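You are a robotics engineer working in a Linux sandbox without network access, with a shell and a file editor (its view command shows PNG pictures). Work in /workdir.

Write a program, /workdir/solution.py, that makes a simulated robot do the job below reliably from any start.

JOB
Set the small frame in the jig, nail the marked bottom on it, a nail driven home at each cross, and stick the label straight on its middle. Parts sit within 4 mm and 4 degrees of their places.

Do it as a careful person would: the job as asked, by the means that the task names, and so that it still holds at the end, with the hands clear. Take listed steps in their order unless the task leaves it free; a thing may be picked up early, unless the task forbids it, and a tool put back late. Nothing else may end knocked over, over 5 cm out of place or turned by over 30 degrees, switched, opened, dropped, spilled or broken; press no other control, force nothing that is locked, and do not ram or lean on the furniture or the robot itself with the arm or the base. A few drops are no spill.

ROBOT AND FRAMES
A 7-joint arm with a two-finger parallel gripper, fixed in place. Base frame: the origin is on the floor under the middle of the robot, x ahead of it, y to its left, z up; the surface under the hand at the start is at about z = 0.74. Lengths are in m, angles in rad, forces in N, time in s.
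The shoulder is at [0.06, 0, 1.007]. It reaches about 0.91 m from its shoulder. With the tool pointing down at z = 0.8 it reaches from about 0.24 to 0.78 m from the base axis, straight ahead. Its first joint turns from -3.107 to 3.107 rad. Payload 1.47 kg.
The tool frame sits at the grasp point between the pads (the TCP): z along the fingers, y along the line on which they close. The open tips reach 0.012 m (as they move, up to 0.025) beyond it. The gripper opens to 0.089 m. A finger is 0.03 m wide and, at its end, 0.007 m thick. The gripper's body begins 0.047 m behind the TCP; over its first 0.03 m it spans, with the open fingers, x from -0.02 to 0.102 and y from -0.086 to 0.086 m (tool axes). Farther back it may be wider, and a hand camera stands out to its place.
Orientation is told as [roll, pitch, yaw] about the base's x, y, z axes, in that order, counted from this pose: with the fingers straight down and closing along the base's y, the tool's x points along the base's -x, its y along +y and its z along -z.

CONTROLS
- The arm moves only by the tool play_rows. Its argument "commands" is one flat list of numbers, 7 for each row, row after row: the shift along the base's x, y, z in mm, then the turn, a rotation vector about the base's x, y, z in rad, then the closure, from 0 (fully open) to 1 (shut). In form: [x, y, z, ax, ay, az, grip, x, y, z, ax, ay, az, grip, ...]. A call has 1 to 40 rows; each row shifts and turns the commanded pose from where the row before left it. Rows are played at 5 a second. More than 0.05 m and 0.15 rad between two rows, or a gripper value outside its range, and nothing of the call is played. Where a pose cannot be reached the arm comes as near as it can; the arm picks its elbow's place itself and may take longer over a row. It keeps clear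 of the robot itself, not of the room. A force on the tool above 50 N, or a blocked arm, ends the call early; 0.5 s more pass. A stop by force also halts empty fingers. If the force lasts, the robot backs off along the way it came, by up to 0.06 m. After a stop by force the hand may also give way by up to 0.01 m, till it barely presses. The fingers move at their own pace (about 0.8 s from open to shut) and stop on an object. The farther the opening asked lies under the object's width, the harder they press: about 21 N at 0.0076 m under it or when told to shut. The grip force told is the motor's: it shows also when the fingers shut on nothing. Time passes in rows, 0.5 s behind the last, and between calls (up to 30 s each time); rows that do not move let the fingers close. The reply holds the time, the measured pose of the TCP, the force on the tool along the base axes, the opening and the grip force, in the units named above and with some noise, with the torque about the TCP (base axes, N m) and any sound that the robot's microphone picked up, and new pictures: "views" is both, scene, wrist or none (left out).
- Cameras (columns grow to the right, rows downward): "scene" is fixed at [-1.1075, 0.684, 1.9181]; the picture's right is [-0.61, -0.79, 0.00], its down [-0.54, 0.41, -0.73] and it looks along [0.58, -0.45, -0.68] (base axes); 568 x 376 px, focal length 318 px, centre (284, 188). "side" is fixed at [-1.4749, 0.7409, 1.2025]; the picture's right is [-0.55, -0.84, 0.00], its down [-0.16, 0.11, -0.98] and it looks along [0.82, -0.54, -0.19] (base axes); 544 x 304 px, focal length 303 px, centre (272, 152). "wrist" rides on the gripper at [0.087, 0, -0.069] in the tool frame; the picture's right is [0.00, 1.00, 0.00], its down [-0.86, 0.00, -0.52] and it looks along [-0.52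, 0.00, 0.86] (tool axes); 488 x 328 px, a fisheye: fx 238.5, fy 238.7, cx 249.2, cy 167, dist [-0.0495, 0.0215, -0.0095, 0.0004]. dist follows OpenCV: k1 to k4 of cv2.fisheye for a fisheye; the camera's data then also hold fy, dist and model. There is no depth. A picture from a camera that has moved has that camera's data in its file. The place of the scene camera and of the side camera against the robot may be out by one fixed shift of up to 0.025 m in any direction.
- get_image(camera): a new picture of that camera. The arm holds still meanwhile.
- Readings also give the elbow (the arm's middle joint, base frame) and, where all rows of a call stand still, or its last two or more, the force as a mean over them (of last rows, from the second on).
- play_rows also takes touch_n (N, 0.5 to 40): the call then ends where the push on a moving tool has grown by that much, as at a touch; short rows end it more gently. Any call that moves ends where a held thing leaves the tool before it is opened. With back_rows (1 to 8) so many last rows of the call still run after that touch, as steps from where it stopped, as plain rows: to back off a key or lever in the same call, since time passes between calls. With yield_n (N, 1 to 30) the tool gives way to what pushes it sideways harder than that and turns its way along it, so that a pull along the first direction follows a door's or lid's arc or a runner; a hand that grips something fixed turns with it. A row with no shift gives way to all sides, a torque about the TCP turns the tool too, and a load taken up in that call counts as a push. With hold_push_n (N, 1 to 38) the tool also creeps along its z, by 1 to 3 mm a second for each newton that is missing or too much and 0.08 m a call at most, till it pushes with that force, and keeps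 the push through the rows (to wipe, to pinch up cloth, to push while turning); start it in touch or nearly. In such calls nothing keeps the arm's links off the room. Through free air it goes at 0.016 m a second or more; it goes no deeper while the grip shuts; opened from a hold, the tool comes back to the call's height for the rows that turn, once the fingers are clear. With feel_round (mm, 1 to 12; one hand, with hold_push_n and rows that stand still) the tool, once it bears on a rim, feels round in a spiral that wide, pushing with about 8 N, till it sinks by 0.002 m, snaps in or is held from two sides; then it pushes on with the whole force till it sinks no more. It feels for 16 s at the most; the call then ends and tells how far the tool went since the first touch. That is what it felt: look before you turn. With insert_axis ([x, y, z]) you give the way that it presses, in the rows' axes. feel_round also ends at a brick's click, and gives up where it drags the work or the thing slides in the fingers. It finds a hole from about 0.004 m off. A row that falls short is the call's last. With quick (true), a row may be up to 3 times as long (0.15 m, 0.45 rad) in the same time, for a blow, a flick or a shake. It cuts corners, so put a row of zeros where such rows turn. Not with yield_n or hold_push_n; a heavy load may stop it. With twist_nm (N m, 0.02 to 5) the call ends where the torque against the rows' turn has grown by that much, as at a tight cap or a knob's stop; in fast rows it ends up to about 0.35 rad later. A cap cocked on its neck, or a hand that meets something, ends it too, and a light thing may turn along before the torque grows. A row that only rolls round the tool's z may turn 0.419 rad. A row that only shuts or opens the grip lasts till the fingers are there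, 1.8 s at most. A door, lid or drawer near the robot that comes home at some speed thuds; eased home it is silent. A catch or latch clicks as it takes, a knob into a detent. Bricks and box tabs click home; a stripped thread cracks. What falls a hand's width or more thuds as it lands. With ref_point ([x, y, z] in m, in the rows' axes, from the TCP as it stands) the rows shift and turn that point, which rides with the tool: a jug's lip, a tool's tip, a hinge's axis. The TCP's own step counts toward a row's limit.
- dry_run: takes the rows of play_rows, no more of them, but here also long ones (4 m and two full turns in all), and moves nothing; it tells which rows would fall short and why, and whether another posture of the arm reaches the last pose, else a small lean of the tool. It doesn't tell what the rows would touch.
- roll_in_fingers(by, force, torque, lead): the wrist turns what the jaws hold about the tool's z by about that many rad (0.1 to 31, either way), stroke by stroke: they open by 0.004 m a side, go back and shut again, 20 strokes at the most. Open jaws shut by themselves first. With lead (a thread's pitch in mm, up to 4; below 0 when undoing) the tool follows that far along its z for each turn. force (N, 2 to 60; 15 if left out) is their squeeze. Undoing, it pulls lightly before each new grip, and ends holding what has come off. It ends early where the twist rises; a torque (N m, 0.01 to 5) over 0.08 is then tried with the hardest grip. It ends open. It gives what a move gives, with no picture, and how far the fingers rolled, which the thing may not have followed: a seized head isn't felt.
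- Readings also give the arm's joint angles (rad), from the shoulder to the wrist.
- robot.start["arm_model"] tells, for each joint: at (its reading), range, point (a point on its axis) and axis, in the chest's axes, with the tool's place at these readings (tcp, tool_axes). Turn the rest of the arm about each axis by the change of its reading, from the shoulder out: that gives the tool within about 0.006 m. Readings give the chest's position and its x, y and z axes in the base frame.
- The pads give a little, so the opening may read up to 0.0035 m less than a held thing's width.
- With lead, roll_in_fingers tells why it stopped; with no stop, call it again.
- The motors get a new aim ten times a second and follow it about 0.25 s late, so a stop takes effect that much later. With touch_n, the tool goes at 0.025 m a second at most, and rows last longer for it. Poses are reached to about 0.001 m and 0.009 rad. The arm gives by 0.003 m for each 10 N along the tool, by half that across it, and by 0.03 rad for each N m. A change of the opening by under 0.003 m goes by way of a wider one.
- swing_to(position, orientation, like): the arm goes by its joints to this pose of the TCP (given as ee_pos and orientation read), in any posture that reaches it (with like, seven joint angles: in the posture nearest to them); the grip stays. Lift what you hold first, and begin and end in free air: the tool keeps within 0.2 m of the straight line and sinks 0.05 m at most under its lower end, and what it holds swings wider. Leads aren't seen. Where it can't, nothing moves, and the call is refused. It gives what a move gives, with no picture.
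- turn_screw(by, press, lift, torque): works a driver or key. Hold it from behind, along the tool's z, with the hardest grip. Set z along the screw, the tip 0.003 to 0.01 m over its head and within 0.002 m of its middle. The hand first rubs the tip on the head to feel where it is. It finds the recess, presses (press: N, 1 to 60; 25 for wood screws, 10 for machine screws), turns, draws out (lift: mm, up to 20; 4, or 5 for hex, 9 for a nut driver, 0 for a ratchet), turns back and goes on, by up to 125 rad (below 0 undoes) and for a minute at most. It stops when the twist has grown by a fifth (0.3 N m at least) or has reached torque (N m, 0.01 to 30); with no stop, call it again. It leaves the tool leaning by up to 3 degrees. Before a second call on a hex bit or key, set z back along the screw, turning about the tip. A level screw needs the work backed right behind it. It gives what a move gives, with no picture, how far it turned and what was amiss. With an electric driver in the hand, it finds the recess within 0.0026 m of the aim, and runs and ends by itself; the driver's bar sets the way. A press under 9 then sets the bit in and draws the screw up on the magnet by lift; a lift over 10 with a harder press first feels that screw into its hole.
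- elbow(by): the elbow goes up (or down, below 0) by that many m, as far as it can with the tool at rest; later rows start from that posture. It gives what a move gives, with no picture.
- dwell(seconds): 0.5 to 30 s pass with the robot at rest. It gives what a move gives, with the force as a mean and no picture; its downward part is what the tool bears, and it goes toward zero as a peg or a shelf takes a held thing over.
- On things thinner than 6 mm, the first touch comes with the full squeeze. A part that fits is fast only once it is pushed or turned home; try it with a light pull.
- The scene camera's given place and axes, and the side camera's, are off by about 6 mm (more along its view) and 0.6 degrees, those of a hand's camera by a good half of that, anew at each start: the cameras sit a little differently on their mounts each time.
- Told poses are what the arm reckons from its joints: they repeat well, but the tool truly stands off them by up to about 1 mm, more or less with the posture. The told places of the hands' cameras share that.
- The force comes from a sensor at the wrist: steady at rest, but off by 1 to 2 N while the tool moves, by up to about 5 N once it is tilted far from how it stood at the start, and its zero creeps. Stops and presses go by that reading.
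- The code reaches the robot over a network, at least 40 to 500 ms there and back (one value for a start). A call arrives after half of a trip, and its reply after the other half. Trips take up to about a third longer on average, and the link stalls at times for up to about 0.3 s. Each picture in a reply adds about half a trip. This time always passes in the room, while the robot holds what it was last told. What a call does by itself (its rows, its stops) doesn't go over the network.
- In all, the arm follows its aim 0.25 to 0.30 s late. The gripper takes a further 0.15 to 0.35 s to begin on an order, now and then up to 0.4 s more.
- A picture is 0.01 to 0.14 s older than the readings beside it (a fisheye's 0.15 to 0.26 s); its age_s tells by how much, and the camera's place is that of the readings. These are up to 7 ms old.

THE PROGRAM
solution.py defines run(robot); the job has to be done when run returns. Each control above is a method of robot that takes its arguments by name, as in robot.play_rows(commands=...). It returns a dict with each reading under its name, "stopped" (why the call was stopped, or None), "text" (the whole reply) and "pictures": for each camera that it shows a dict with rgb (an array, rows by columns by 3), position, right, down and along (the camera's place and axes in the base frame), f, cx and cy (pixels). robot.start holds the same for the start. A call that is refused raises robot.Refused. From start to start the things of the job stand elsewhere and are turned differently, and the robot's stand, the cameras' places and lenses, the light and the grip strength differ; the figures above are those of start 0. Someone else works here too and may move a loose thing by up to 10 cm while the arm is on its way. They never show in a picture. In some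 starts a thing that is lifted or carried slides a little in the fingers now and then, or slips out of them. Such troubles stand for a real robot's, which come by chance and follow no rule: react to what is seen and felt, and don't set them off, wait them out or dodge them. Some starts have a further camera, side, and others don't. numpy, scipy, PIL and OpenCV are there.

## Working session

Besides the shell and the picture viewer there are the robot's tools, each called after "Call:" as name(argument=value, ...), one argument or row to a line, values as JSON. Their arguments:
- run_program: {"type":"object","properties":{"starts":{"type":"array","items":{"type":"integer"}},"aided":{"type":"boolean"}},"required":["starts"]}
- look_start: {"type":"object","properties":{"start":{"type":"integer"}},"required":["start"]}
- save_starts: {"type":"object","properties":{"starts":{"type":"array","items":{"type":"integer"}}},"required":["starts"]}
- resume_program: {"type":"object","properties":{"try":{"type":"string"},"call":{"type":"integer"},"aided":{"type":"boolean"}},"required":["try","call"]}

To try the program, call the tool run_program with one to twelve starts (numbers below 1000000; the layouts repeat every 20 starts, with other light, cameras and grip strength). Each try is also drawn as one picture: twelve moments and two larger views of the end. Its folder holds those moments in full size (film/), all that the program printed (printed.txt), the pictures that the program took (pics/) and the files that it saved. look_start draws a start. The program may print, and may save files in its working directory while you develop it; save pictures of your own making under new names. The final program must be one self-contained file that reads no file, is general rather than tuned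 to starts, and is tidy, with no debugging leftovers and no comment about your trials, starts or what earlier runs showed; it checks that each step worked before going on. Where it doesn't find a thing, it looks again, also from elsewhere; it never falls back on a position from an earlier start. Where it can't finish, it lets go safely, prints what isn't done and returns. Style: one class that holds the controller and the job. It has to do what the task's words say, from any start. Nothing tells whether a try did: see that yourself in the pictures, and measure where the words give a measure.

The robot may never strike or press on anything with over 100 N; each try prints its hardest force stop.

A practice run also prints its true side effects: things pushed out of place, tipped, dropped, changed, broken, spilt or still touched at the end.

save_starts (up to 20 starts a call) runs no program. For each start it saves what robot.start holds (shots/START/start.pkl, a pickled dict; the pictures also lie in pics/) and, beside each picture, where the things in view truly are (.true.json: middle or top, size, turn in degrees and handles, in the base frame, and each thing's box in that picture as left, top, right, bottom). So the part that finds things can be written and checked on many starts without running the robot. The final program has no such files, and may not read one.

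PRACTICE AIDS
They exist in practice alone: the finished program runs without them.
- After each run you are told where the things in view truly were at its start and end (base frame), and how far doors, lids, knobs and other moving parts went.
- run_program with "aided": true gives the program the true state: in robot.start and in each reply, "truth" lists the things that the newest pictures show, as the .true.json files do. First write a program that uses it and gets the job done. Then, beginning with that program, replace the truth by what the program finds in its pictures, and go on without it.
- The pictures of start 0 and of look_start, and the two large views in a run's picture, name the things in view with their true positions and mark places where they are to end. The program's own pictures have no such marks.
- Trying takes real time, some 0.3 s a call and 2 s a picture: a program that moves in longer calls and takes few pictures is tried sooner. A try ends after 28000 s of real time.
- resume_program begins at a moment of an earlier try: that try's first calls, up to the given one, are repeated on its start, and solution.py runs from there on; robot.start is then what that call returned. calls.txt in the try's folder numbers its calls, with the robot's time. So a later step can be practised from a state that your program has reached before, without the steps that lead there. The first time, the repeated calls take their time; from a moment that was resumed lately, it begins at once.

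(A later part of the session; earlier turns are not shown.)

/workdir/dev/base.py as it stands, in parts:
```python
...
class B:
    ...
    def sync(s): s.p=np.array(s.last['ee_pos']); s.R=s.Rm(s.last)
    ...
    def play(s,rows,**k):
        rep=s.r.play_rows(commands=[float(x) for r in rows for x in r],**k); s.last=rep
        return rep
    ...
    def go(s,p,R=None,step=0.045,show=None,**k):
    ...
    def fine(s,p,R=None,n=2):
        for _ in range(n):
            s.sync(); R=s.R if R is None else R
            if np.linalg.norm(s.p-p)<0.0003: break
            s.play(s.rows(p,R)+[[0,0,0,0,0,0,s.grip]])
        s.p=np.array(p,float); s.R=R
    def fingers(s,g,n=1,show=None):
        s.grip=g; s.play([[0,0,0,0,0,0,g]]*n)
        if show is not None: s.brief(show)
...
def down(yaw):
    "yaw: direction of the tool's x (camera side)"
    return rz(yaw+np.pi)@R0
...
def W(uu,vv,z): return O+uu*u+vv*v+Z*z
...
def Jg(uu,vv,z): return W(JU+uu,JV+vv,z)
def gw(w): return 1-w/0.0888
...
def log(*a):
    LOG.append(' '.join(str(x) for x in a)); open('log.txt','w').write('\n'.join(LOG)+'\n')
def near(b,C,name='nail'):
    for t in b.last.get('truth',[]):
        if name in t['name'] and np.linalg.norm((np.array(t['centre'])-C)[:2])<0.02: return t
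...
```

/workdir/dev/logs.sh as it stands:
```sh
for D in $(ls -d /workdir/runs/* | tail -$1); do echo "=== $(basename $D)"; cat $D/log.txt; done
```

```bash
cd /workdir; cat dev/seat.py; cat dev/exp2.py; cat dev/exp3.py; tail -30 solution.py
```

```text
def seat(b):
    F=W(-0.0062,-0.1642,0); fa=np.radians(-62); fv=rz(fa)[:,1]
    R=down(fa); p=F-0.054*fv
    b.swing(p+Z*0.95,R,b.natural(p+Z*0.95,R))
    b.grip=0.6
    for k in range(3):
        b.go(p+Z*0.83,R); t=[t for t in b.pic('f0')['truth'] if 'frame' in t['name']][0]
        F=np.array(t['centre'])*[1,1,0]; fa=np.radians(t['yaw']); fv=rz(fa)[:,1]; R=down(fa); p=F-0.054*fv
        if np.linalg.norm((p-b.p)[:2])<0.002: break
    b.go(p+Z*0.83,R)
    b.go(p+Z*0.791,R,step=0.02)
    b.fingers(1.0,1,'shut'); assert b.last['gripper_width']>0.008
    b.go(p+Z*0.87,R,step=0.02)
    R=down(a); b.go(Jg(0,-0.061,0.87),R); b.go(Jg(0,-0.061,0.86),R); b.fingers(1,3,'over'); b.truth('frame')
    b.go(Jg(0,-0.061,0.826),R,step=0.005,touch_n=4,show='down'); b.truth('frame')
    p0=b.p.copy()
    for d in (u,-u):
        b.go(p0+d*0.006,R,step=0.0005,touch_n=2,show='side'); b.fingers(1,3,'rest'); b.truth('frame'); b.go(p0,R)
    b.go(p0+v*0.015,R,step=0.001,touch_n=4,show='far'); b.fingers(1,3,'rest'); b.truth('frame')
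    b.go(b.p-v*0.001,R)
    b.go(b.p-Z*0.03,R,step=0.002,touch_n=5,show='down'); b.fingers(1,3,'rest'); b.truth('frame')
    b.fingers(0.7,1,'open'); b.go(b.p+Z*0.12); b.truth('frame')
    def RB(t): return side(a+np.pi/2,t)
    R=RB(0.3); p=W(0,-0.11,0.90)
    q,e=b.arm.ik(p,R,[1.7,0.9,0,1.6,-2,1.07,1.0])
    b.swing(p,R,q); b.grip=gw(0.017)
    edge=W(0,-0.0603,0.788)
    def tcp(R,lift=0): return edge+Z*lift+v*0.010-R[:,2]*0.015
    b.go(tcp(R)-0.035*v,R,show='before')
    b.go(tcp(R),R,step=0.005,touch_n=3,show='in'); b.truth('bottom')
    R=RB(0.13); b.go(tcp(R,0.019),R,step=0.003,show='lift'); b.truth('bottom')
    b.fingers(1,3,'shut'); b.truth('bottom')
    b.go(b.p+Z*0.05,R,step=0.01); b.fingers(1,3,'up'); b.truth('bottom')
    b.go(Jg(0,-0.09,b.p[2]),R,step=0.03); b.fingers(1,3,'over'); b.truth('bottom')
    b.go(Jg(0,-0.09,0.825),R,step=0.01); b.fingers(1,3,'over')
    b.go(Jg(0,-0.09,0.80),R,step=0.002,touch_n=1.5,show='down'); b.fingers(1,3,'rest'); b.truth('bottom')
    b.fingers(gw(0.017),1,'open'); b.truth('bottom')
    R=RB(0.15); b.go(Jg(0,-0.09,0.803),R,step=0.003,show='low'); b.truth('bottom')
    b.go(Jg(0,-0.125,0.803),R,step=0.01,show='out'); b.truth('bottom')
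    b.fingers(1,1); b.go(Jg(0,-0.075,0.803),R,step=0.003,touch_n=6,show='push'); b.fingers(1,3,'rest'); b.truth('bottom'); b.truth('frame')
    b.go(b.p-v*0.02); b.go(b.p+Z*0.1)
    p=Jg(0,0,0.95); R=down(a+np.pi/2); b.swing(p,R,b.natural(p,R)); b.fingers(0,1)

def test(b,cases):
    R=down(a+np.pi/2); still=[[0,0,0,0,0,0,1]]*2
    for (i,j),(L,plan,hold,unl) in zip([(0,1),(1,1),(-1,1),(0,-1),(1,-1),(-1,-1)],cases):
        off=-R[:,2]*(0.0232-L); log('---',L,plan,hold,unl)
        N=W(0.5448+0.042*i,-0.0853+0.02*j,0.7866)+off
        b.grip=gw(0.012)
        b.go(N+Z*0.06,R); b.go(N-R[:,2]*0.02,R); b.fine(N,R)
        b.fingers(1,3)
        b.go(b.p+Z*0.015,step=0.01); b.go(N+Z*0.07)
        C=Jg(0.082*i,0.0023+0.0545*j-0.001*j,0.804+0.0256)+off
        b.go(C+Z*0.03); b.go(C+Z*0.004,views='wrist'); 
        t=near(b,C)
        if t is None: log('lost'); continue
        gap=t['foot_top_z'][0]-0.804; C=C+Z*(b.last['ee_pos'][2]-C[2]-gap)
        b.fine(C+Z*0.001); rad=np.array([C[0]-0.06,C[1],0]); rad/=np.linalg.norm(rad)
        def head():
            Rm=b.Rm(b.last); Q=np.array(b.last['ee_pos'])+0.0232*Rm[:,2]; Lh=(0.8296-Q[2])/-Rm[2,2]
            y=Rm[:,1]*np.sign(Rm[:,1]@u)
            return Q-Lh*Rm[:,2]-y*max(0,b.last['gripper_width']-0.0035)/2,Lh
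        P=head()[0]
        b.play([[0,0,-1,0,0,0,1]]+[[*(-rad*0.33)[:2],-1.1,0,0,0,1]]*4+still)
        def show(tag):
            h,Lh=head(); log(tag,f"h({(h-P)@u*1e3:.1f},{(h-P)@v*1e3:.1f}) L{Lh*1e3:.1f}",st(b,C).split(')',1)[1],ns(b,C))
        show('load')
        P2=P-u*0.001; h,Lh=head(); th=np.arctan(0.00125/(Lh+0.0006))
        for k in range(2):
            h,Lh=head(); e=(P2-h)*1000-u*0.7; F=b.last['mean force'][2]; dz=-(6.5-F)/1.45-0.2
            b.play([[e[0]/2,e[1]/2,dz/2,*(v*th/4),1]]*2+still,ref_point=[float(x) for x in (h-np.array(b.last['ee_pos']))])
        show('tilt')
        def step(Fz,Fu,n=1):
            h,Lh=head(); F=np.array(b.last['mean force']); dF=Fz-F[2]
            e=-u*(Fu-F@u)*1.0-rad*0.3*dF-Z*dF/1.45; r=0
            if F[2]<10: e+=v*((P2-h)@v)*700; r=np.clip(((P2-h)@u)/0.026*0.7,-0.05,0.05)
            else: e+=v*(F@v)*0.3
            pt=np.array([P[0],P[1],0.804])-np.array(b.last['ee_pos'])
            b.play([[*(e/n),*(v*r/n),1]]*n+still,ref_point=[float(x) for x in pt]); show((Fz,Fu))
        for Fz,Fu in plan: step(Fz,Fu,2)
        if hold: b.last=b.r.dwell(seconds=hold); show('hold')
        for Fz,Fu in unl: step(Fz,Fu,2)
        b.sync(); b.fingers(gw(0.025),2);  b.sync(); b.go(b.p+Z*0.04); log('rel',ns(b,C))

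def test(b,cases):
    R=down(a+np.pi/2); still=[[0,0,0,0,0,0,1]]*2
    for (i,j),(L,steps) in zip([(0,1),(1,1),(-1,1),(0,-1),(1,-1),(-1,-1)],cases):
        off=-R[:,2]*(0.0232-L); log('---',L,steps)
        N=W(0.5448+0.042*i,-0.0853+0.02*j,0.7866)+off
        b.grip=gw(0.012)
        b.go(N+Z*0.06,R); b.go(N-R[:,2]*0.02,R); b.fine(N,R)
        b.fingers(1,3)
        b.go(b.p+Z*0.015,step=0.01); b.go(N+Z*0.07)
        C=Jg(0.082*i,0.0023+0.0545*j-0.001*j,0.804+0.0256)+off
        b.go(C+Z*0.03); b.go(C+Z*0.004,views='wrist'); 
        t=near(b,C)
        if t is None: log('lost'); continue
        gap=t['foot_top_z'][0]-0.804; C=C+Z*(b.last['ee_pos'][2]-C[2]-gap)
        b.fine(C+Z*0.001); rad=np.array([C[0]-0.06,C[1],0]); rad/=np.linalg.norm(rad)
        def show(tag): log(tag,'L%.1f'%((0.8296+0.0232-b.last['ee_pos'][2])*1e3),st(b,C),ns(b,C))
        b.play([[0,0,-1,0,0,0,1]]+[[*(-rad*0.45)[:2],-1.6,0,0,0,1]]*4+still); show('load')
        for rows in steps:
            b.play([[0,0,-x,0,0,0,1] for x in rows]+still,quick=max(np.abs(rows))>50); show(rows)
            t=near(b,C)
            if t is None or t['foot_top_z'][0]<0.8025: break
        b.sync(); b.fingers(gw(0.014),2);  b.sync(); b.go(b.p+Z*0.04); log('rel',ns(b,C))
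    return f"n({d@u*1e3:.1f},{d@v*1e3:.1f}) tilt{t['tilt']} z{t['foot_top_z']}"
def st(b,C):
    r=b.last; d=np.array(r['ee_pos'])-C; F=np.array(r.get('mean force',r['force']))
    return f"T({d@u*1e3:.1f},{d@v*1e3:.1f},{d[2]*1e3:.1f}) F({F@u:.1f},{F@v:.1f},{F[2]:.1f}) w{r['gripper_width']*1e3:.1f} g{r['finger_force']} {(r['stopped'] or '')[:60]} {r.get('heard','')}"

def test(b,cases):
    R=down(a+np.pi/2); still=[[0,0,0,0,0,0,1]]*2
    for (i,j),(L,steps) in zip([(0,1),(1,1),(-1,1),(0,-1),(1,-1),(-1,-1)],cases):
        off=-R[:,2]*(0.0232-L); log('---',L,steps)
        N=W(0.5448+0.042*i,-0.0853+0.02*j,0.7866)+off
        b.grip=gw(0.012)
        b.go(N+Z*0.06,R); b.go(N-R[:,2]*0.02,R); b.fine(N,R)
        b.fingers(1,3)
        b.go(b.p+Z*0.015,step=0.01); b.go(N+Z*0.07)
        C=Jg(0.082*i,0.0023+0.0545*j-0.001*j,0.804+0.0256)+off
        b.go(C+Z*0.03); b.go(C+Z*0.004,views='wrist'); 
        t=near(b,C)
        if t is None: log('lost'); continue
        gap=t['foot_top_z'][0]-0.804; C=C+Z*(b.last['ee_pos'][2]-C[2]-gap)
        b.fine(C+Z*0.001); rad=np.array([C[0]-0.06,C[1],0]); rad/=np.linalg.norm(rad)
        def show(tag): log(tag,'L%.1f'%((0.8296+0.0232-b.last['ee_pos'][2])*1e3),st(b,C),ns(b,C))
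        b.play([[0,0,-1,0,0,0,1]]+[[*(-rad*0.45)[:2],-1.6,0,0,0,1]]*4+still); show('load')
        for rows in steps:
            b.play([[0,0,-x,0,0,0,1] for x in rows]+still,quick=max(np.abs(rows))>50); show(rows)
            t=near(b,C)
            if t is None or t['foot_top_z'][0]<0.8025: break
        b.sync(); b.fingers(gw(0.014),2);  b.sync(); b.go(b.p+Z*0.04); log('rel',ns(b,C))
def run(robot):
    b=B(robot); b.brief=lambda *a:None; b.truth=lambda *a:None
    test(b,[(0.012,[[1]*9]),(0.012,[[3]*3]),(0.012,[[9]]),(0.004,[[17]]),(0.004,[[3]]*6),(0.004,[[6]]*3)])
```

```bash
cd /workdir; bash dev/logs.sh 2 | cut -c1-130 | head -90; grep -h "shut" runs/026_start260/printed.txt runs/024_start20/printed.txt runs/006_start0/printed.txt | cut -c1-150; ls runs/034_start260 runs/034_start260/pics | head -30
```

```text
=== 033_start260
--- 0.0035 [(7.5, 2.2), (9, 3), (9.5, 3.2), (13, 3.5), (16, 4), (19, 4.5)] 3 []
load h(-0.4,0.4) L3.6  F(0.5,-0.4,5.2) w3.5 g16.9   n(-0.4,-0.4) tilt3 z[0.804, 0.83]
tilt h(-0.1,0.7) L4.3  F(2.8,-0.8,7.0) w3.5 g16.9   n(-0.4,-0.4) tilt4 z[0.804, 0.83]
(7.5, 2.2) h(-0.3,0.0) L4.1  F(2.4,0.6,6.5) w3.5 g17.5   n(-0.4,-0.4) tilt5 z[0.804, 0.83]
(9, 3) h(-1.9,-0.1) L4.6  F(2.5,-0.4,9.0) w3.5 g16.9   n(-1.8,-0.4) tilt5 z[0.804, 0.83]
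(9.5, 3.2) h(-1.1,-0.1) L4.5  F(2.7,0.1,8.9) w3.5 g17.3   n(-1.8,-0.4) tilt5 z[0.803, 0.83]
(13, 3.5) h(-1.4,-0.6) L6.1  F(3.2,-1.1,11.2) w3.5 g17.4   n(-2.5,-1.2) tilt7 z[0.802, 0.829]
(16, 4) h(0.3,-4.5) L13.9  F(3.0,-1.7,7.6) w3.1 g16.8   n(-2.5,-4.0) tilt23 z[0.803, 0.829]
(19, 4.5) h(-1.6,-6.3) L22.8  F(1.0,-3.2,6.1) w3.1 g16.7   n(-4.6,-3.3) tilt42 z[0.802, 0.825]
hold h(-1.6,-6.3) L22.8  F(1.0,-3.1,6.1) w3.1 g16.9   n(-4.6,-3.3) tilt42 z[0.802, 0.825]
rel none
--- 0.0035 [(7.5, 2.2), (9, 3), (9.5, 3.2), (13, 3.5), (16, 4)] 5 []
load h(-0.1,-0.6) L3.9  F(0.3,-0.8,5.8) w3.1 g17.1   n(0.3,1.7) tilt3 z[0.804, 0.83]
tilt h(-0.5,0.5) L4.8  F(1.7,-0.1,6.3) w3.5 g16.8   n(-1.1,1.7) tilt8 z[0.803, 0.83]
(7.5, 2.2) h(-1.8,0.4) L4.8  F(2.3,0.0,6.9) w3.5 g16.7   n(-1.8,2.4) tilt7 z[0.804, 0.83]
(9, 3) h(-1.2,0.1) L4.8  F(2.5,0.4,7.9) w3.5 g16.7   n(-1.8,2.4) tilt8 z[0.803, 0.83]
(9.5, 3.2) h(-1.3,0.1) L4.9  F(2.8,-0.3,9.5) w3.5 g16.9   n(-2.5,1.7) tilt8 z[0.803, 0.83]
(13, 3.5) h(-1.0,-2.0) L9.5  F(2.1,-1.1,8.0) w3.1 g16.9   n(-3.2,1.0) tilt16 z[0.803, 0.83]
(16, 4) h(-0.8,-3.3) L15.4  F(2.2,-1.4,8.3) w3.1 g17.0   n(-3.2,-0.4) tilt19 z[0.803, 0.829]
hold h(-0.7,-3.5) L15.9  F(2.0,-1.5,7.9) w3.1 g17.2   n(-3.2,-0.4) tilt21 z[0.803, 0.829]
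rel none
--- 0.0035 [(7.5, 2.2), (9, 3), (9.5, 3.2), (13, 3.5), (16, 4), (19, 4.5), (22, 5)] 3 []
load h(0.6,-0.1) L3.5  F(0.2,-0.8,6.7) w3.5 g17.5   n(1.0,-0.4) tilt4 z[0.804, 0.83]
tilt h(0.7,0.3) L3.9  F(2.5,-0.7,6.6) w3.5 g17.1   n(0.3,0.3) tilt5 z[0.804, 0.83]
(7.5, 2.2) h(-0.5,0.2) L4.0  F(2.0,-0.6,6.4) w3.5 g17.2   n(-0.4,-0.4) tilt4 z[0.804, 0.83]
(9, 3) h(-1.2,-0.2) L4.2  F(2.6,-0.5,8.6) w3.5 g17.2   n(-0.4,-0.4) tilt4 z[0.804, 0.83]
(9.5, 3.2) h(-2.2,0.1) L4.0  F(3.0,-0.9,9.8) w3.5 g17.5   n(-1.8,-0.4) tilt4 z[0.803, 0.83]
(13, 3.5) h(1.1,-1.8) L8.5  F(3.5,-0.5,9.5) w3.1 g16.9   n(-1.1,-1.2) tilt13 z[0.803, 0.83]
(16, 4) h(-0.5,-2.8) L13.2  F(3.2,-1.2,7.7) w3.1 g16.8   n(-2.5,-2.6) tilt17 z[0.803, 0.83]
(19, 4.5) h(-0.4,-4.4) L21.4  F(2.3,-3.2,8.6) w3.1 g16.7   n(-2.5,-4.0) tilt25 z[0.803, 0.828]
(22, 5) h(-1.2,-4.7) L22.9  F(5.1,-7.1,18.5) w3.1 g16.4   n(-4.0,-4.0) tilt27 z[0.803, 0.828]
hold h(-1.2,-4.7) L22.9  F(4.8,-6.5,18.3) w3.1 g16.8   n(-4.0,-4.0) tilt27 z[0.803, 0.828]
rel none
--- 0.003 [(7.5, 2.2), (9, 3), (9.5, 3.2), (13, 3.5), (16, 4), (19, 4.5)] 3 [(12, 3)]
load h(0.7,0.8) L5.4  F(0.2,-0.2,6.3) w3.5 g17.5   n(0.3,-0.2) tilt4 z[0.804, 0.83]
tilt h(-0.5,0.3) L5.7  F(2.1,-0.3,6.2) w3.5 g17.0   n(-1.1,-0.2) tilt5 z[0.804, 0.83]
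(7.5, 2.2) h(-0.8,-0.1) L5.9  F(2.4,0.1,7.4) w3.5 g16.9   n(-1.1,-0.2) tilt6 z[0.804, 0.83]
(9, 3) h(-1.6,-0.2) L6.0  F(2.6,0.1,8.9) w3.5 g17.2   n(-1.1,-0.2) tilt5 z[0.804, 0.83]
(9.5, 3.2) h(-1.6,-0.3) L6.1  F(2.9,-0.1,9.0) w3.5 g17.5   n(-2.5,-0.2) tilt5 z[0.803, 0.83]
(13, 3.5) h(-0.7,-1.5) L10.6  F(2.4,-0.7,8.3) w3.1 g17.1   n(-2.5,-1.6) tilt13 z[0.803, 0.83]
(16, 4) h(-0.7,-3.6) L15.6  F(3.3,-2.3,9.7) w3.1 g16.9   n(-3.2,-2.3) tilt18 z[0.803, 0.829]
(19, 4.5) h(-1.1,-4.7) L22.4  F(1.9,-3.7,8.7) w3.1 g16.7   n(-3.2,-3.8) tilt25 z[0.803, 0.828]
hold h(-1.3,-4.5) L22.5  F(1.6,-3.5,8.5) w3.1 g17.0   n(-3.2,-3.8) tilt26 z[0.803, 0.828]
(12, 3) h(-1.4,-3.3) L23.1  F(2.9,-6.5,12.2) w3.1 g16.3   n(-3.9,-3.1) tilt26 z[0.803, 0.829]
rel none
--- 0.004 [(7.5, 2.2), (9, 3), (9.5, 3.2), (13, 3.5), (16, 4), (19, 4.5)] 3 [(12, 3), (6, 1.5)]
load h(-0.3,-0.1) L4.0  F(-0.1,-0.9,6.4) w3.1 g16.9   n(-0.4,0.5) tilt2 z[0.804, 0.83]
tilt h(-0.4,-0.2) L4.7  F(2.3,0.2,6.0) w3.5 g17.1   n(-1.8,0.5) tilt5 z[0.804, 0.83]
(7.5, 2.2) h(-0.6,-0.2) L4.8  F(2.3,-0.4,8.0) w3.5 g17.0   n(-1.8,0.5) tilt5 z[0.803, 0.83]
(9, 3) h(-1.4,-0.0) L4.7  F(2.6,-0.8,8.3) w3.5 g17.0   n(-1.8,0.5) tilt4 z[0.804, 0.83]
(9.5, 3.2) h(-1.3,0.2) L4.8  F(2.5,-1.2,10.0) w3.5 g17.0   n(-1.8,0.5) tilt4 z[0.803, 0.83]
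(13, 3.5) h(-1.8,-0.0) L6.6  F(2.9,-0.9,10.7) w3.5 g17.4   n(-3.2,0.5) tilt5 z[0.802, 0.829]
(16, 4) h(-0.8,-3.3) L12.5  F(3.8,-0.9,8.6) w3.1 g17.2   n(-3.9,-1.6) tilt16 z[0.803, 0.83]
(19, 4.5) h(-0.7,-5.6) L20.8  F(2.0,-2.9,7.4) w3.1 g16.5   n(-3.9,-3.1) tilt26 z[0.803, 0.828]
hold h(-0.8,-5.5) L20.9  F(1.7,-2.4,6.8) w3.1 g17.1   n(-3.9,-3.1) tilt26 z[0.803, 0.828]
(12, 3) h(-1.2,-4.2) L22.9  F(2.9,-5.8,11.7) w3.1 g16.7   n(-4.6,-2.3) tilt27 z[0.803, 0.828]
(6, 1.5) h(-1.2,-4.2) L22.9  F(0.1,-0.8,2.7) w3.1 g16.9   n(-4.6,-2.3) tilt27 z[0.803, 0.828]
rel none
--- 0.004 [(7.5, 2.2), (9, 3), (9.5, 3.2), (13, 3.5)] 0 []
load h(0.4,0.6) L6.4  F(-0.1,-1.0,5.8) w3.1 g16.7   n(-0.4,0.5) tilt4 z[0.804, 0.83]
tilt h(0.1,0.4) L7.1  F(2.5,-0.5,6.2) w3.5 g16.7   n(-0.4,0.5) tilt4 z[0.804, 0.83]
(7.5, 2.2) h(-1.0,-0.4) L7.2  F(2.2,-0.1,7.2) w3.1 g17.1   n(-1.1,-0.2) tilt5 z[0.803, 0.83]
(9, 3) h(-1.5,-0.9) L7.6  F(2.8,-0.6,8.6) w3.1 g17.1   n(-1.1,-0.2) tilt6 z[0.803, 0.83]
(9.5, 3.2) h(-1.2,-0.7) L8.4  F(2.6,-0.6,8.5) w3.1 g17.0   n(-1.1,-0.2) tilt6 z[0.803, 0.83]
(13, 3.5) h(-0.7,-1.0) L11.3  F(3.3,-0.7,8.4) w3.1 g17.4   n(-1.1,-0.2) tilt8 z[0.802, 0.829]
rel none
=== 034_start260
--- 0.012 [[1, 1, 1, 1, 1, 1, 1, 1, 1]]
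load L12.3 T(0.4,-0.2,-0.1) F(-0.3,0.1,7.4) w3.1 g16.8   n(0.3,0.3) tilt3 z[0.804, 0.83]
[1, 1, 1, 1, 1, 1, 1, 1, 1] L20.2 T(-0.2,0.8,-8.0) F(-0.3,-0.3,8.4) w3.1 g16.9   n(0.3,0.3) tilt2 z[0.804, 0.83]
rel n(4.6,-12.5) tilt88 z[0.802, 0.808]
--- 0.012 [[3, 3, 3]]
load L12.4 T(-0.3,0.5,-0.8) F(0.1,-0.3,7.5) w3.1 g16.7   n(0.3,0.3) tilt3 z[0.804, 0.83]
[3, 3, 3] L21.0 T(0.2,0.7,-9.4) F(0.0,-0.5,8.3) w2.7 g16.6   n(1.0,1.0) tilt4 z[0.804, 0.83]
rel n(0.3,-12.5) tilt88 z[0.803, 0.808]
--- 0.012 [[9]]
load L12.2 T(-0.1,-0.4,-0.6) F(0.6,0.2,7.1) w3.1 g17.7   n(0.3,0.3) tilt2 z[0.804, 0.83]
[9] L19.8 T(0.4,0.2,-8.2) F(0.6,-0.0,8.6) w3.1 g16.5   n(1.0,1.0) tilt1 z[0.804, 0.83]
rel n(1.0,-11.8) tilt88 z[0.802, 0.808]
--- 0.004 [[17]]
load L6.2 T(-0.5,0.2,-0.4) F(0.0,-0.2,8.7) w3.1 g17.2   n(0.3,1.2) tilt1 z[0.804, 0.83]
[17] L23.7 T(-0.5,0.6,-17.9) F(-0.1,0.4,8.3) w2.7 g16.8   n(0.3,1.2) tilt1 z[0.804, 0.83]
rel n(-0.4,14.6) tilt88 z[0.803, 0.808]
--- 0.004 [[3], [3], [3], [3], [3], [3]]
load L4.2 T(-0.0,0.8,-0.8) F(-0.3,-0.4,8.4) w3.5 g17.0   n(1.0,0.5) tilt2 z[0.804, 0.83]
[3] L6.7 T(0.1,0.8,-3.3) F(-0.4,-0.1,8.7) w3.1 g16.8   n(1.0,0.5) tilt2 z[0.804, 0.83]
[3] L9.8 T(-0.1,1.2,-6.4) F(0.1,-0.2,8.6) w3.1 g17.2   n(1.0,0.5) tilt2 z[0.804, 0.83]
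[3] L13.0 T(0.5,0.8,-9.6) F(-0.1,-0.3,8.8) w3.1 g17.2   n(1.0,0.5) tilt2 z[0.804, 0.83]
[3] L16.3 T(0.3,0.5,-12.9) F(0.6,-0.3,8.6) w3.1 g17.1   n(1.0,0.5) tilt3 z[0.804, 0.83]
shut t12.8 J(-321.2,-155.3,791.0) F(-0.2,-0.2,0.2) M(-0.11,-0.19,0.04) w12.0 g20.9  
shut t57.1 J(-299.6,-5.5,809.4) F(-0.0,0.3,0.1) M(-0.13,-0.00,-0.01) w6.1 g20.5  
runs/034_start260:
calls.txt
film
film.png
log.txt
pics
printed.txt
solution.py

runs/034_start260/pics:
063_wrist.json
063_wrist.png
072_wrist.json
072_wrist.png
090_wrist.json
090_wrist.png
108_wrist.json
108_wrist.png
125_wrist.json
125_wrist.png
142_wrist.json
142_wrist.png
164_wrist.json
164_wrist.png
```

```bash
cd /workdir; cat dev/exp1.py; grep -l "quick" runs/*/solution.py | tr '\n' ' '; for d in runs/02[0-9]*; do echo "== $d"; [ -f $d/log.txt ] && head -c 1800 $d/log.txt | cut -c1-140; done | head -150
```

```text
def test(b,cases):
    R=down(a+np.pi/2)
    for (i,j),(L,rows,d,lat) in zip([(0,1),(1,1),(-1,1),(0,-1),(1,-1),(-1,-1)],cases):
        off=-R[:,2]*(0.0232-L)
        N=W(0.5448+0.042*i,-0.0853+0.02*j,0.7866)+off
        b.grip=gw(0.012)
        b.go(N+Z*0.06,R); b.go(N-R[:,2]*0.02,R); b.fine(N,R)
        b.fingers(1,3)
        b.go(b.p+Z*0.015,step=0.01); b.go(N+Z*0.07)
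        C=Jg(0.082*i,0.0023+0.0545*j-0.001*j,0.804+0.0256)+off
        b.go(C+Z*0.03); b.go(C+Z*0.004,views='wrist'); 
        t=near(b,C)
        if t is None: log('lost'); continue
        gap=t['foot_top_z'][0]-0.804; C=C+Z*(b.last['ee_pos'][2]-C[2]-gap)
        top=C+Z*(sum(rows)-d)/1000; b.go(top); b.fine(top)
        if np.linalg.norm(b.last['ee_pos']-top)>0.002: log('short'); b.sync(); continue
        rad=np.array([C[0]-0.06,C[1],0]); rad/=np.linalg.norm(rad)
        lat=list(lat)+[0]*9
        b.play([[*(-rad*l)[:2],-x,0,0,0,1] for x,l in zip(rows+[0,0],lat)],quick=True); s=st(b,C)+ns(b,C)
        b.sync(); b.fingers(gw(0.012),2);  b.sync(); b.go(b.p+Z*0.04); log((L,rows,d,lat[:len(rows)+1]),s,'| rel',ns(b,C))
runs/013_start0/solution.py runs/014_start0/solution.py runs/015_start0/solution.py runs/020_start0/solution.py runs/022_start0/solution.py runs/022_start100/solution.py runs/022_start20/solution.py runs/026_start260/solution.py runs/028_start260/solution.py runs/029_start260/solution.py runs/034_start260/solution.py == runs/020_start0
== runs/021_start100
== runs/021_start120
== runs/021_start20
== runs/021_start40
== runs/021_start60
== runs/021_start80
== runs/022_start0
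[117] T(35.3,1.4,-32.4) F(15.0,-7.5,30.9) w4.8 g18.9  none | none
[140, 140] T(75.5,-5.1,-56.9) F(1.8,-0.7,3.2) w4.0 g18.4 stopped in row 2: the force on the tool passed its limit at  none | none
[147] T(75.4,-7.2,-21.0) F(0.1,-0.1,2.5) w2.7 g17.3 stopped in row 2: the force on the tool passed its limit at  none | none
[100, 100] T(124.5,-19.1,-41.8) F(2.8,-2.1,3.6) w3.2 g17.9 stopped in row 3: the force on the tool passed its limit at  none | none
[70, 140] T(41.6,-4.5,-21.5) F(-0.2,0.2,0.7) w3.6 g18.1 stopped in row 3: the force on the tool passed its limit at  none | none
[140, 70] T(-7.8,10.9,-21.0) F(0.6,-0.9,2.4) w2.7 g18.3 stopped in row 3: the force on the tool passed its limit at  n(-8.1,8.9) tilt6 z[0.7
== runs/022_start100
[117] T(34.7,2.8,-33.3) F(13.6,-4.1,29.2) w4.3 g19.6  none | none
lost
[147] T(79.2,-9.0,-21.8) F(0.2,-0.1,2.3) w2.9 g18.3 stopped in row 2: the force on the tool passed its limit at  none | none
[100, 100] T(121.5,-27.1,-43.6) F(2.6,-1.6,3.1) w0.0 g17.6 stopped in row 3: the force on the tool passed its limit at  thudnone | none
[70, 140] T(40.3,-2.8,-22.0) F(1.1,-0.8,3.4) w3.2 g19.2 stopped in row 3: the force on the tool passed its limit at  none | none
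lost
== runs/022_start20
lost
[140, 140] T(75.9,-8.5,-63.5) F(0.9,0.4,0.0) w3.3 g24.2 stopped in row 2: the force on the tool passed its limit at  none | none
lost
[100, 100] T(119.4,-18.6,-34.3) F(4.7,0.4,3.6) w4.3 g25.5 stopped in row 3: the force on the tool passed its limit at  none | none
lost
[140, 70] T(-6.6,14.5,-20.6) F(0.1,0.8,1.4) w2.6 g24.6 stopped in row 3: the force on the tool passed its limit at  n(-7.4,12.4) tilt14 z[0.
== runs/023_start0
grip T(0.2,-0.6,-0.9) F(-0.1,0.1,-0.0) w3.2 g18.3  
0 T(0.3,-0.3,1.5) F(-0.1,-0.0,0.1) w3.2 g17.9   n(0.3,0.7) tilt2 z[0.806, 0.832]
1 T(0.3,-0.3,0.2) F(-0.1,0.1,0.1) w3.2 g18.3   n(0.3,0.7) tilt2 z[0.805, 0.831]
2 T(0.1,-0.2,-0.8) F(-0.1,0.1,0.0) w3.2 g18.3   n(0.3,0.7) tilt2 z[0.804, 0.83]
3 T(0.0,-0.2,-0.7) F(-0.1,0.1,-0.0) w3.2 g17.8   n(0.3,0.7) tilt2 z[0.804, 0.831]
4 T(-0.0,0.0,-1.2) F(-0.1,-0.0,1.8) w3.2 g18.0   n(-0.4,1.4) tilt2 z[0.804, 0.83]
5 T(-0.1,0.1,-1.2) F(0.1,-0.8,3.7) w3.2 g18.1   n(-0.4,1.4) tilt2 z[0.804, 0.83]
6 T(-0.3,0.7,-1.0) F(0.0,-0.2,4.7) w3.2 g18.0   n(-0.4,1.4) tilt1 z[0.804, 0.83]
7 T(-0.3,0.7,-1.1) F(0.1,-0.3,5.6) w3.2 g17.5   n(-0.4,1.4) tilt1 z[0.804, 0.83]
8 T(-0.4,0.7,-1.1) F(0.1,-0.4,5.8) w3.2 g17.8   n(-0.4,1.4) tilt1 z[0.804, 0.83]
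9 T(-0.5,0.9,-1.2) F(0.3,-0.9,7.2) w3.2 g18.3   n(-0.4,1.4) tilt1 z[0.804, 0.83]
10 T(-0.6,1.6,-1.5) F(0.4,-0.6,8.2) w3.2 g17.7   n(-0.4,1.4) tilt1 z[0.804, 0.83]
11 T(-0.6,1.6,-1.5) F(0.4,-0.5,8.2) w3.2 g18.3   n(-0.4,1.4) tilt1 z[0.804, 0.83]
12 T(-0.6,1.9,-1.6) F(0.3,-0.0,9.3) w3.2 g17.3   n(-1.1,2.1) tilt2 z[0.804, 0.83]
13 T(-0.6,1.9,-1.6) F(0.2,0.0,9.3) w3.2 g17.8   n(-1.1,2.1) tilt2 z[0.804, 0.83]
14 T(-0.6,2.0,-2.0) F(0.3,0.1,9.9) w3.2 g17.8   n(-1.1,2.1) tilt2 z[0.804, 0.83]
15 T(-0.7,2.4,-3.1) F(0.1,0.5,9.8) w3.2 g18.2   n(-1.1,2.1) tilt3 z[0.804, 0.83]
16 T(-0.7,2.3,-3.1) F(0.0,0.6,9.7) w3.2 g18.5   n(-1.1,2.1) tilt3 z[0.804, 0.83]
17 T(-0.5,2.6,-4.0) F(0.3,0.0,10.2) w3.2 g18.1   n(-0.4,2.8) tilt4 z[0.804, 0.83]
18 T(-0.6,2.3,-4.7) F(-0.0,0.7,9.8) w3.2 g17.8   n(-1.1,2.1) tilt4 z[0.804, 0.83]
19 T(-0.5,2.1,-5.2) F(0.0,0.6,9.9) w3.2 g17.8   n(-1.1,2.1) tilt3 z[0.804, 0.83]
20 T(-0.6,2.4,-6.4) F(0.1,0.9,9.7) w3.2 g17.8   n(-0.4,2.8) tilt5 z[0.804, 0.83]
21 T(-0.6,2.4,-6.9) F(0.1,0.8,10.0) w3.2 g
== runs/024_start20
--- 0.01 12 3 0
3 T(-1.3,-0.8,-0.6) F(0.7,-1.4,10.2) w3.3 g24.9   n(-1.1,-0.7) tilt2 z[0.804, 0.83]
4 T(-1.2,-0.9,-0.8) F(0.0,-0.6,10.8) w3.3 g25.0   n(-1.1,-0.7) tilt2 z[0.802, 0.829]
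5 T(-1.3,-0.8,-1.0) F(0.2,-1.1,12.5) w3.3 g24.7   n(-1.1,-0.7) tilt2 z[0.802, 0.829]
hold T(-1.1,-0.7,-1.4) F(0.1,-0.8,12.1) w3.3 g24.4   n(-1.1,-0.7) tilt2 z[0.802, 0.828]
rel n(-1.1,-0.7) tilt2 z[0.802, 0.828]
--- 0.01 12 3 1
4 T(0.3,-1.0,-3.3) F(0.7,-0.6,9.8) w3.3 g24.9   n(0.3,-0.7) tilt3 z[0.804, 0.83]
5 T(0.2,-0.7,-3.3) F(0.7,-1.4,11.3) w3.3 g24.9   n(0.3,-0.7) tilt3 z[0.804, 0.83]
6 T(0.3,-1.0,-3.5) F(0.5,-0.7,11.8) w3.3 g25.0   n(0.3,-0.7) tilt3 z[0.802, 0.829]
7 T(0.3,-0.8,-3.7) F(0.6,-1.3,13.5) w3.3 g24.3   n(0.3,-0.7) tilt2 z[0.802, 0.829]
hold T(0.1,-0.5,-4.0) F(0.5,-0.8,12.9) w3.3 g24.7   n(0.3,-0.7) tilt2 z[0.802, 0.828]
unl T(0.1,-0.7,-4.0) F(0.3,1.0,7.6) w3.3 g24.5   n(0.3,-0.7) tilt3 z[0.802, 0.828]
unl T(0.2,-1.0,-4.1) F(-0.3,1.6,3.9) w3.3 g25.2   n(0.3,-0.7) tilt3 z[0.802, 0.828]
unl T(0.6,-2.2,-4.1) F(0.2,0.7,1.2) w3.3 g24.6   n(0.3,-2.2) tilt3 z[0.802, 0.828]
rel n(0.3,-2.2) tilt3 z[0.802, 0.828]
--- 0.01 11 0 0
2 T(-0.9,-0.1,-0.3) F(1.1,-1.2,10.2) w3.3 g24.9   n(-0.4,-0.0) tilt6 z[0.803, 0.83]
3 T(-0.8,-0.2,-0.3) F(0.7,-0.1,10.8) w3.3 g25.0   n(-1.1,0.7) tilt6 z[0.803, 0.83]
4 T(-1.0,-0.2,-0.6) F(0.7,-0.7,11.9) w3.3 g25.3   n(-1.1,0.7) tilt6 z[0.802, 0.829]
rel n(-0.4,-0.0) tilt6 z[0.802, 0.829]
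--- 0.005 12 3 0
0 T(-0.9,0.3,-0.7) F(0.7,-0.8,9.6) w3.3 g25.2   n(-0.4,0.1) tilt3 z[0.804, 0.83]
1 T(-0.9,0.1,-0.7) F(0.3,0.3,10.7) w3.3 g24.6   n(-0.4,0.1) tilt3 z[0.804, 0.83]
2 T(-1.0,0.2,-1.0) F(0.3,-0.5,12.2) w3.6 g25.1   n(-1.1,0.8) tilt3 z[0.802, 0.829]
hold T(-1.2,0.3,-1.3) F(0.3,-0.4,11.9) w3.6 g25.1   n(-1.1,0.8) tilt3 z[0.802, 0.828]
rel n(-1.1,0.8) tilt3 z[0.802,
== runs/025_start140
== runs/025_start160
== runs/025_start180
== runs/025_start200
== runs/025_start220
== runs/025_start240
== runs/025_start260
== runs/025_start280
== runs/025_start300
== runs/025_start320
== runs/025_start340
== runs/025_start360
== runs/026_start260
(0.006, 2, 13) T(-0.3,2.3,-5.4) F(-0.0,0.8,8.1) w3.1 g17.4  n(0.3,2.3) tilt4 z[0.804, 0.83] | rel n(-0.4,19.9) tilt96 z[0.8, 0.807]
(0.006, 5, 13) T(-0.2,2.5,-6.2) F(0.0,1.0,8.2) w3.1 g17.1  n(0.3,2.3) tilt6 z[0.803, 0.83] | rel n(-1.8,14.3) tilt93 z[0.802, 0.807]
(0.006, 10, 13) T(-0.3,2.5,-6.5) F(0.3,0.5,8.5) w3.1 g17.0  n(0.3,2.3) tilt6 z[0.804, 0.83] | rel none
(0.006, 20, 13) T(-1.0,2.9,-7.7) F(-0.1,1.0,8.6) w3.1 g16.9  n(-0.4,1.3) tilt7 z[0.803, 0.83] | rel n(-1.1,13.3) tilt88 z[0.803, 0.808]
(0.006, 35, 13) T(-0.2,1.5,-8.1) F(-0.1,0.2,7.0) w3.1 g17.5  n(0.3,0.6) tilt2 z[0.804, 0.83] | rel none
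lost
== runs/027_start20
--- D
7 T(-0.5,-0.8,-1.6) F(0.3,-1.4,10.9) w3.3 g24.2   n(-0.4,0.0) tilt3 z[0.804, 0.83]
8 T(-0.6,-0.8,-1.6) F(0.1,-1.4,10.9) w3.3 g24.7   n(-0.4,0.0) tilt3 z[0.804, 0.83]
9 T(-0.5,-0.8,-1.8) F(-0.3,-0.0,11.3) w3.3 g25.0   n(-0.4,0.0) tilt4 z[0.802, 0.829]
rel n(-0.4,0.0) tilt3 z[0.802, 0.829]
press T(-0.4,-1.0,-1.3) F(0.0,-0.1,0.7) w0.0 g22.8   n(-13.1,2.9) tilt88 z[0.803, 0.808]
press T(-0.9,-2.6,-5.5) F(-0.2,-0.0,0.2) w0.0 g22.6   n(-13.1,2.9) tilt88 z[0.803, 0.808]
press T(-0.6,-3.5,-9.8) F(0.0,0.1,0.5) w0.0 g22.8   n(-13.1,2.9) tilt88 z[0.803, 0.808]
press T(-0.1,-4.4,-13.9) F(0.2,0.1,0.6) w0.0 g22.4   n(-13.1,2.9) tilt88 z[0.803, 0.808]
press T(-0.6,-6.0,-17.7) F(0.3,0.2,0.2) w0.0 g22.9   n(-13.1,2.9) tilt88 z[0.803, 0.808]
press T(-0.3,-6.8,-21.9) F(0.2,0.1,0.5) w0.0 g22.6   n(-13.1,2.9) tilt88 z[0.803, 0.808]
press T(-0.6,-7.2,-23.0) F(0.7,-0.2,3.9) w0.0 g22.5   n(-13.1,2.9) tilt87 z[0.803, 0.808]
press T(-0.5,-7.1,-23.7) F(1.4,-0.4,8.0) w0.0 g22.3   n(-13.1,2.9) tilt77 z[0.802, 0.812]
press T(-0.5,-7.1,-23.8) F(1.7,-1.5,13.3) w0.0 g21.3   n(-13.1,2.9) tilt76 z[0.802, 0.812]
press T(-0.4,-7.2,-23.8) F(1.8,-2.6,18.9) w0.0 g21.5   n(-13.1,2.9) tilt76 z[0.802, 0.812]
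press T(-0.4,-7.2,-23.8) F(3.1,-3.2,23.9) w0.0 g21.9   n(-13.1,2.9) tilt76 z[0.802, 0.812]
press T(-0.5,-7.3,-23.8) F(3.2,-3.9,29.2) w0.0 g22.1   n(-13.1,2.9) tilt76 z[0.802, 0.812]
press T(-0.5,-7.3,-23.8) F(4.2,-4.9,34.5) w0.0 g22.4   n(-13.1,2.9) tilt76 z[0.802, 0.812]
press T(-0.5,-7.3,-23.9) F(4.7,-6.2,40.0) w0.0 g21.8   n(-13.1,2.9) tilt76 z[0.802, 0.812]
rel n(-14.5,-12.7) tilt88 z[0.802, 0.808]
--- A
slip T(-0.3,-1.5,-6.0) F(0.4,-1.5,6.0) w3.3 g25.2   n(0.3,-0.7) tilt3 z[0.798, 0.824]
slip T(-0.5,1.0,-6.4) F(0.6,-0.3,10.0) w3.3 g25.0   n(-0.4,0.0) tilt5 z[0.797, 0.824]
slip T(-0.6,2.4,-6.9) F(0
== runs/028_start260
(0.003, [100], 17, [0, 0]) T(0.7,-0.0,-16.6) F(-0.2,0.5,1.1) w2.7 g17.1  n(1.0,-0.4) tilt3 z[0.804, 0.83] | rel n(3.1,-13.9) tilt88 z[0.803,
(0.003, [100], 20, [0, 0]) T(0.5,-0.2,-19.8) F(0.1,0.7,0.6) w2.7 g16.8  n(1.0,1.0) tilt5 z[0.804, 0.83] | rel n(3.2,-11.1) tilt88 z[0.803, 0
(0.003, [147], 14, [0, 0]) T(0.1,-0.7,-14.6) F(-0.0,0.7,-0.7) w3.1 g17.1  n(1.0,-0.4) tilt0 z[0.804, 0.83] | rel n(0.3,-1.2) tilt1 z[0.804, 
(0.003, [147], 17, [0, 0]) T(0.7,-0.1,-16.1) F(-0.2,1.1,0.7) w3.1 g17.4  n(1.0,0.5) tilt11 z[0.806, 0.832] | rel none
(0.003, [70], 22, [0, 0]) T(-0.6,2.1,-17.4) F(0.3,0.7,6.2) w3.1 g16.9  n(-0.4,1.9) tilt2 z[0.804, 0.83] | rel n(11.7,13.9) tilt88 z[0.803, 0
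lost
== runs/029_start260
(0.003, [100, 5], 20, [0, 0, 0]) T(-1.1,1.7,-16.8) F(-0.1,0.4,5.1) w3.1 g16.6  n(-0.4,1.0) tilt1 z[0.804, 0.83] | rel n(-0.4,-13.2) tilt88 z
(0.003, [100, 7], 24, [0, 0, 0]) T(-0.2,1.2,-20.2) F(-0.0,0.8,5.1) w2.7 g17.0  n(0.3,1.7) tilt3 z[0.803, 0.829] | rel n(-0.4,1.0) tilt3 z[0.
(0.003, [147, 7], 19, [0, 0, 0]) T(0.1,-0.6,-19.5) F(-0.0,-0.2,1.1) w2.7 g16.6  n(1.0,-0.4) tilt1 z[0.804, 0.83] | rel n(1.0,-11.8) tilt88 z
(0.003, [147, 7], 16, [0, 0, 0]) T(-0.8,1.3,-14.0) F(-0.4,0.4,4.1) w3.1 g16.5  n(0.3,2.6) tilt5 z[0.804, 0.83] | rel none
(0.003, [147, 7], 13, [0, 0, 0]) T(-0.5,0.9,-9.8) F(-0.6,-0.1,4.2) w3.1 g16.7  n(0.3,1.2) tilt4 z[0.804, 0.83] | rel none
(0.003, [120, 7], 20, [0, 0, 0]) T(-0.8,2.3,-14.6) F(0.0,0.5,7.2) w3.1 g16.3  n(0.3,1.2) tilt3 z[0.804, 0.83] | rel n(-2.5,13.9) tilt88 z[0.
```

```bash
cd /workdir; cat > dev/exp4.py <<'EOF'

def test(b,cases,verbose=1):
    still=[[0,0,0,0,0,0,1]]*2
    for n,((i,j),(L,TH,Fs,hold,rel)) in enumerate(zip([(0,1),(1,1),(-1,1),(0,-1),(1,-1),(-1,-1)],cases)):
        C=Jg(0.082*i,0.0023+0.0545*j-0.001*j,0.804+0.0256)
        rad=np.array([C[0]-0.06,C[1],0]); rad/=np.linalg.norm(rad); tan=np.cross(Z,rad); e=-rad
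        R=down(np.arctan2(rad[1],rad[0])-np.pi/2)
        off=-R[:,2]*(0.0232-L); log('---',L,TH,Fs,hold,rel)
        N=W(0.5448+0.042*i,-0.0853+0.02*j,0.7866)+off
        b.grip=gw(0.012)
        b.go(N+Z*0.06,R); b.go(N-R[:,2]*0.02,R); b.fine(N,R)
        b.fingers(1,3)
        b.go(b.p+Z*0.015,step=0.01); b.go(N+Z*0.07)
        C=C+off
        b.go(C+Z*0.03); b.go(C+Z*0.004,views='wrist'); 
        t=near(b,C)
        if t is None: log('lost'); continue
        gap=t['foot_top_z'][0]-0.804; C=C+Z*(b.last['ee_pos'][2]-C[2]-gap)
        b.fine(C+Z*0.001); w0=b.last['gripper_width']; F0=np.array(b.last['force'])
        def state():
            Rm=b.Rm(b.last); Q=np.array(b.last['ee_pos'])+0.0232*Rm[:,2]; Lh=(0.8296-Q[2])/-Rm[2,2]
            y=Rm[:,1]*np.sign(Rm[:,1]@e)
            return Q-Lh*Rm[:,2]-y*max(0,b.last['gripper_width']-0.0033)/2,Lh,np.arcsin(-Rm[:,2]@e),np.array(b.last.get('mean force',b.last['force']))
        P=state()[0]
        b.play([[0,0,-1,0,0,0,1]]+[[*(-rad*0.3)[:2],-1.1,0,0,0,1]]*4+still)
        def show(tag):
            h,Lh,th,F=state(); t=near(b,C); s='none'
            if t: d=np.array(t['centre'])-P; s=f"n({d@e*1e3:.1f},{d@tan*1e3:.1f}) t{t['tilt']} z{t['foot_top_z'][0]}"
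            log(f"{tag} th{th:.2f} h({(h-P)@e*1e3:.1f},{(h-P)@tan*1e3:.1f}) L{Lh*1e3:.1f} F({F@e:.1f},{F@tan:.1f},{F[2]:.1f}) w{b.last['gripper_width']*1e3:.1f}",s)
        if n<verbose: show('load')
        def step(Fz,dth,he=-0.001,gain=0.8,dz=0,de=0,n=2):
            h,Lh,th,F=state(); dF=Fz-F[2]
            m=(P+e*he-h)*1000*gain*[1,1,0]-rad*0.19*dF-Z*(dF/1.45+dz)+e*de
            b.play([[*(m/n),*(-tan*dth/n),1]]*n+still,ref_point=[float(x) for x in h-np.array(b.last['ee_pos'])])
        for k in range(20):
            h,Lh,th,F=state()
            if th>TH-0.02: break
            step(np.interp(th,[0.15,0.35],[7,9.3]),min(0.07,TH-th))
            if n<verbose: show('tilt')
        step(9.3,0); show('ready')
        for Fz in Fs:
            step(Fz,0,gain=0,n=3); show(Fz)
        if hold: b.last=b.r.dwell(seconds=hold); show('hold')
        b.sync(); b.fingers(gw(0.03),2);  b.sync(); b.go(b.p+Z*0.04); show('rel')
        b.go(b.p+Z*0.02,R)
EOF
cat dev/base.py dev/exp4.py > solution.py; cat >> solution.py <<'EOF'
def run(robot):
    b=B(robot); b.brief=lambda *a:None; b.truth=lambda *a:None
    for w in (0.012,0.008,0.005,0.012,0.004,0.012,0.002,0.0,0.004,0.0,0.006):
        b.fingers(gw(w),3); log(w,b.last['gripper_width'],b.last['finger_force'])
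    test(b,[(0.004,0.45,[12,14,15],3,0),(0.004,0.55,[13,16],3,0),(0.004,0.65,[14,18,20],3,0)],3)
EOF
```

```text
(no output)
```

Call:
resume_program(
  try="026_start260",
  call=48,
  aided=true,
)

```text
start 260: the program ran to its end; ended at 217 s after 95 calls; force stops 0; side effects: none; picture: runs/035_start260/film.png
truly, at the start (base frame, m): small frame middle [0.034, 0.636, 0.763], turned -62.0 degrees; marked bottom middle [0.154, 0.748, 0.788], turned -45.0 degrees; paper label middle [0.655, 0.373, 0.816], turned -27.0 degrees; peen hammer middle [0.436, 0.17, 0.788], turned -45.0 degrees
truly, at the end (base frame, m): small frame middle [0.324, 0.495, 0.775], turned -45.0 degrees; marked bottom middle [0.322, 0.491, 0.801], turned -45.0 degrees; wire nail middle [0.351, 0.652, 0.741], turned -41.0 degrees; wire nail middle [0.368, 0.541, 0.804], turned -32.0 degrees; wire nail middle [0.414, 0.489, 0.804], turned 104.0 degrees; paper label middle [0.655, 0.373, 0.816], turned -27.0 degrees; leaflet middle [0.48, 0.782, 0.873], turned -48.0 degrees; peen hammer middle [0.436, 0.17, 0.788], turned -45.0 degrees; label feeder middle [0.679, 0.42, 0.777], turned -27.0 degrees
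```

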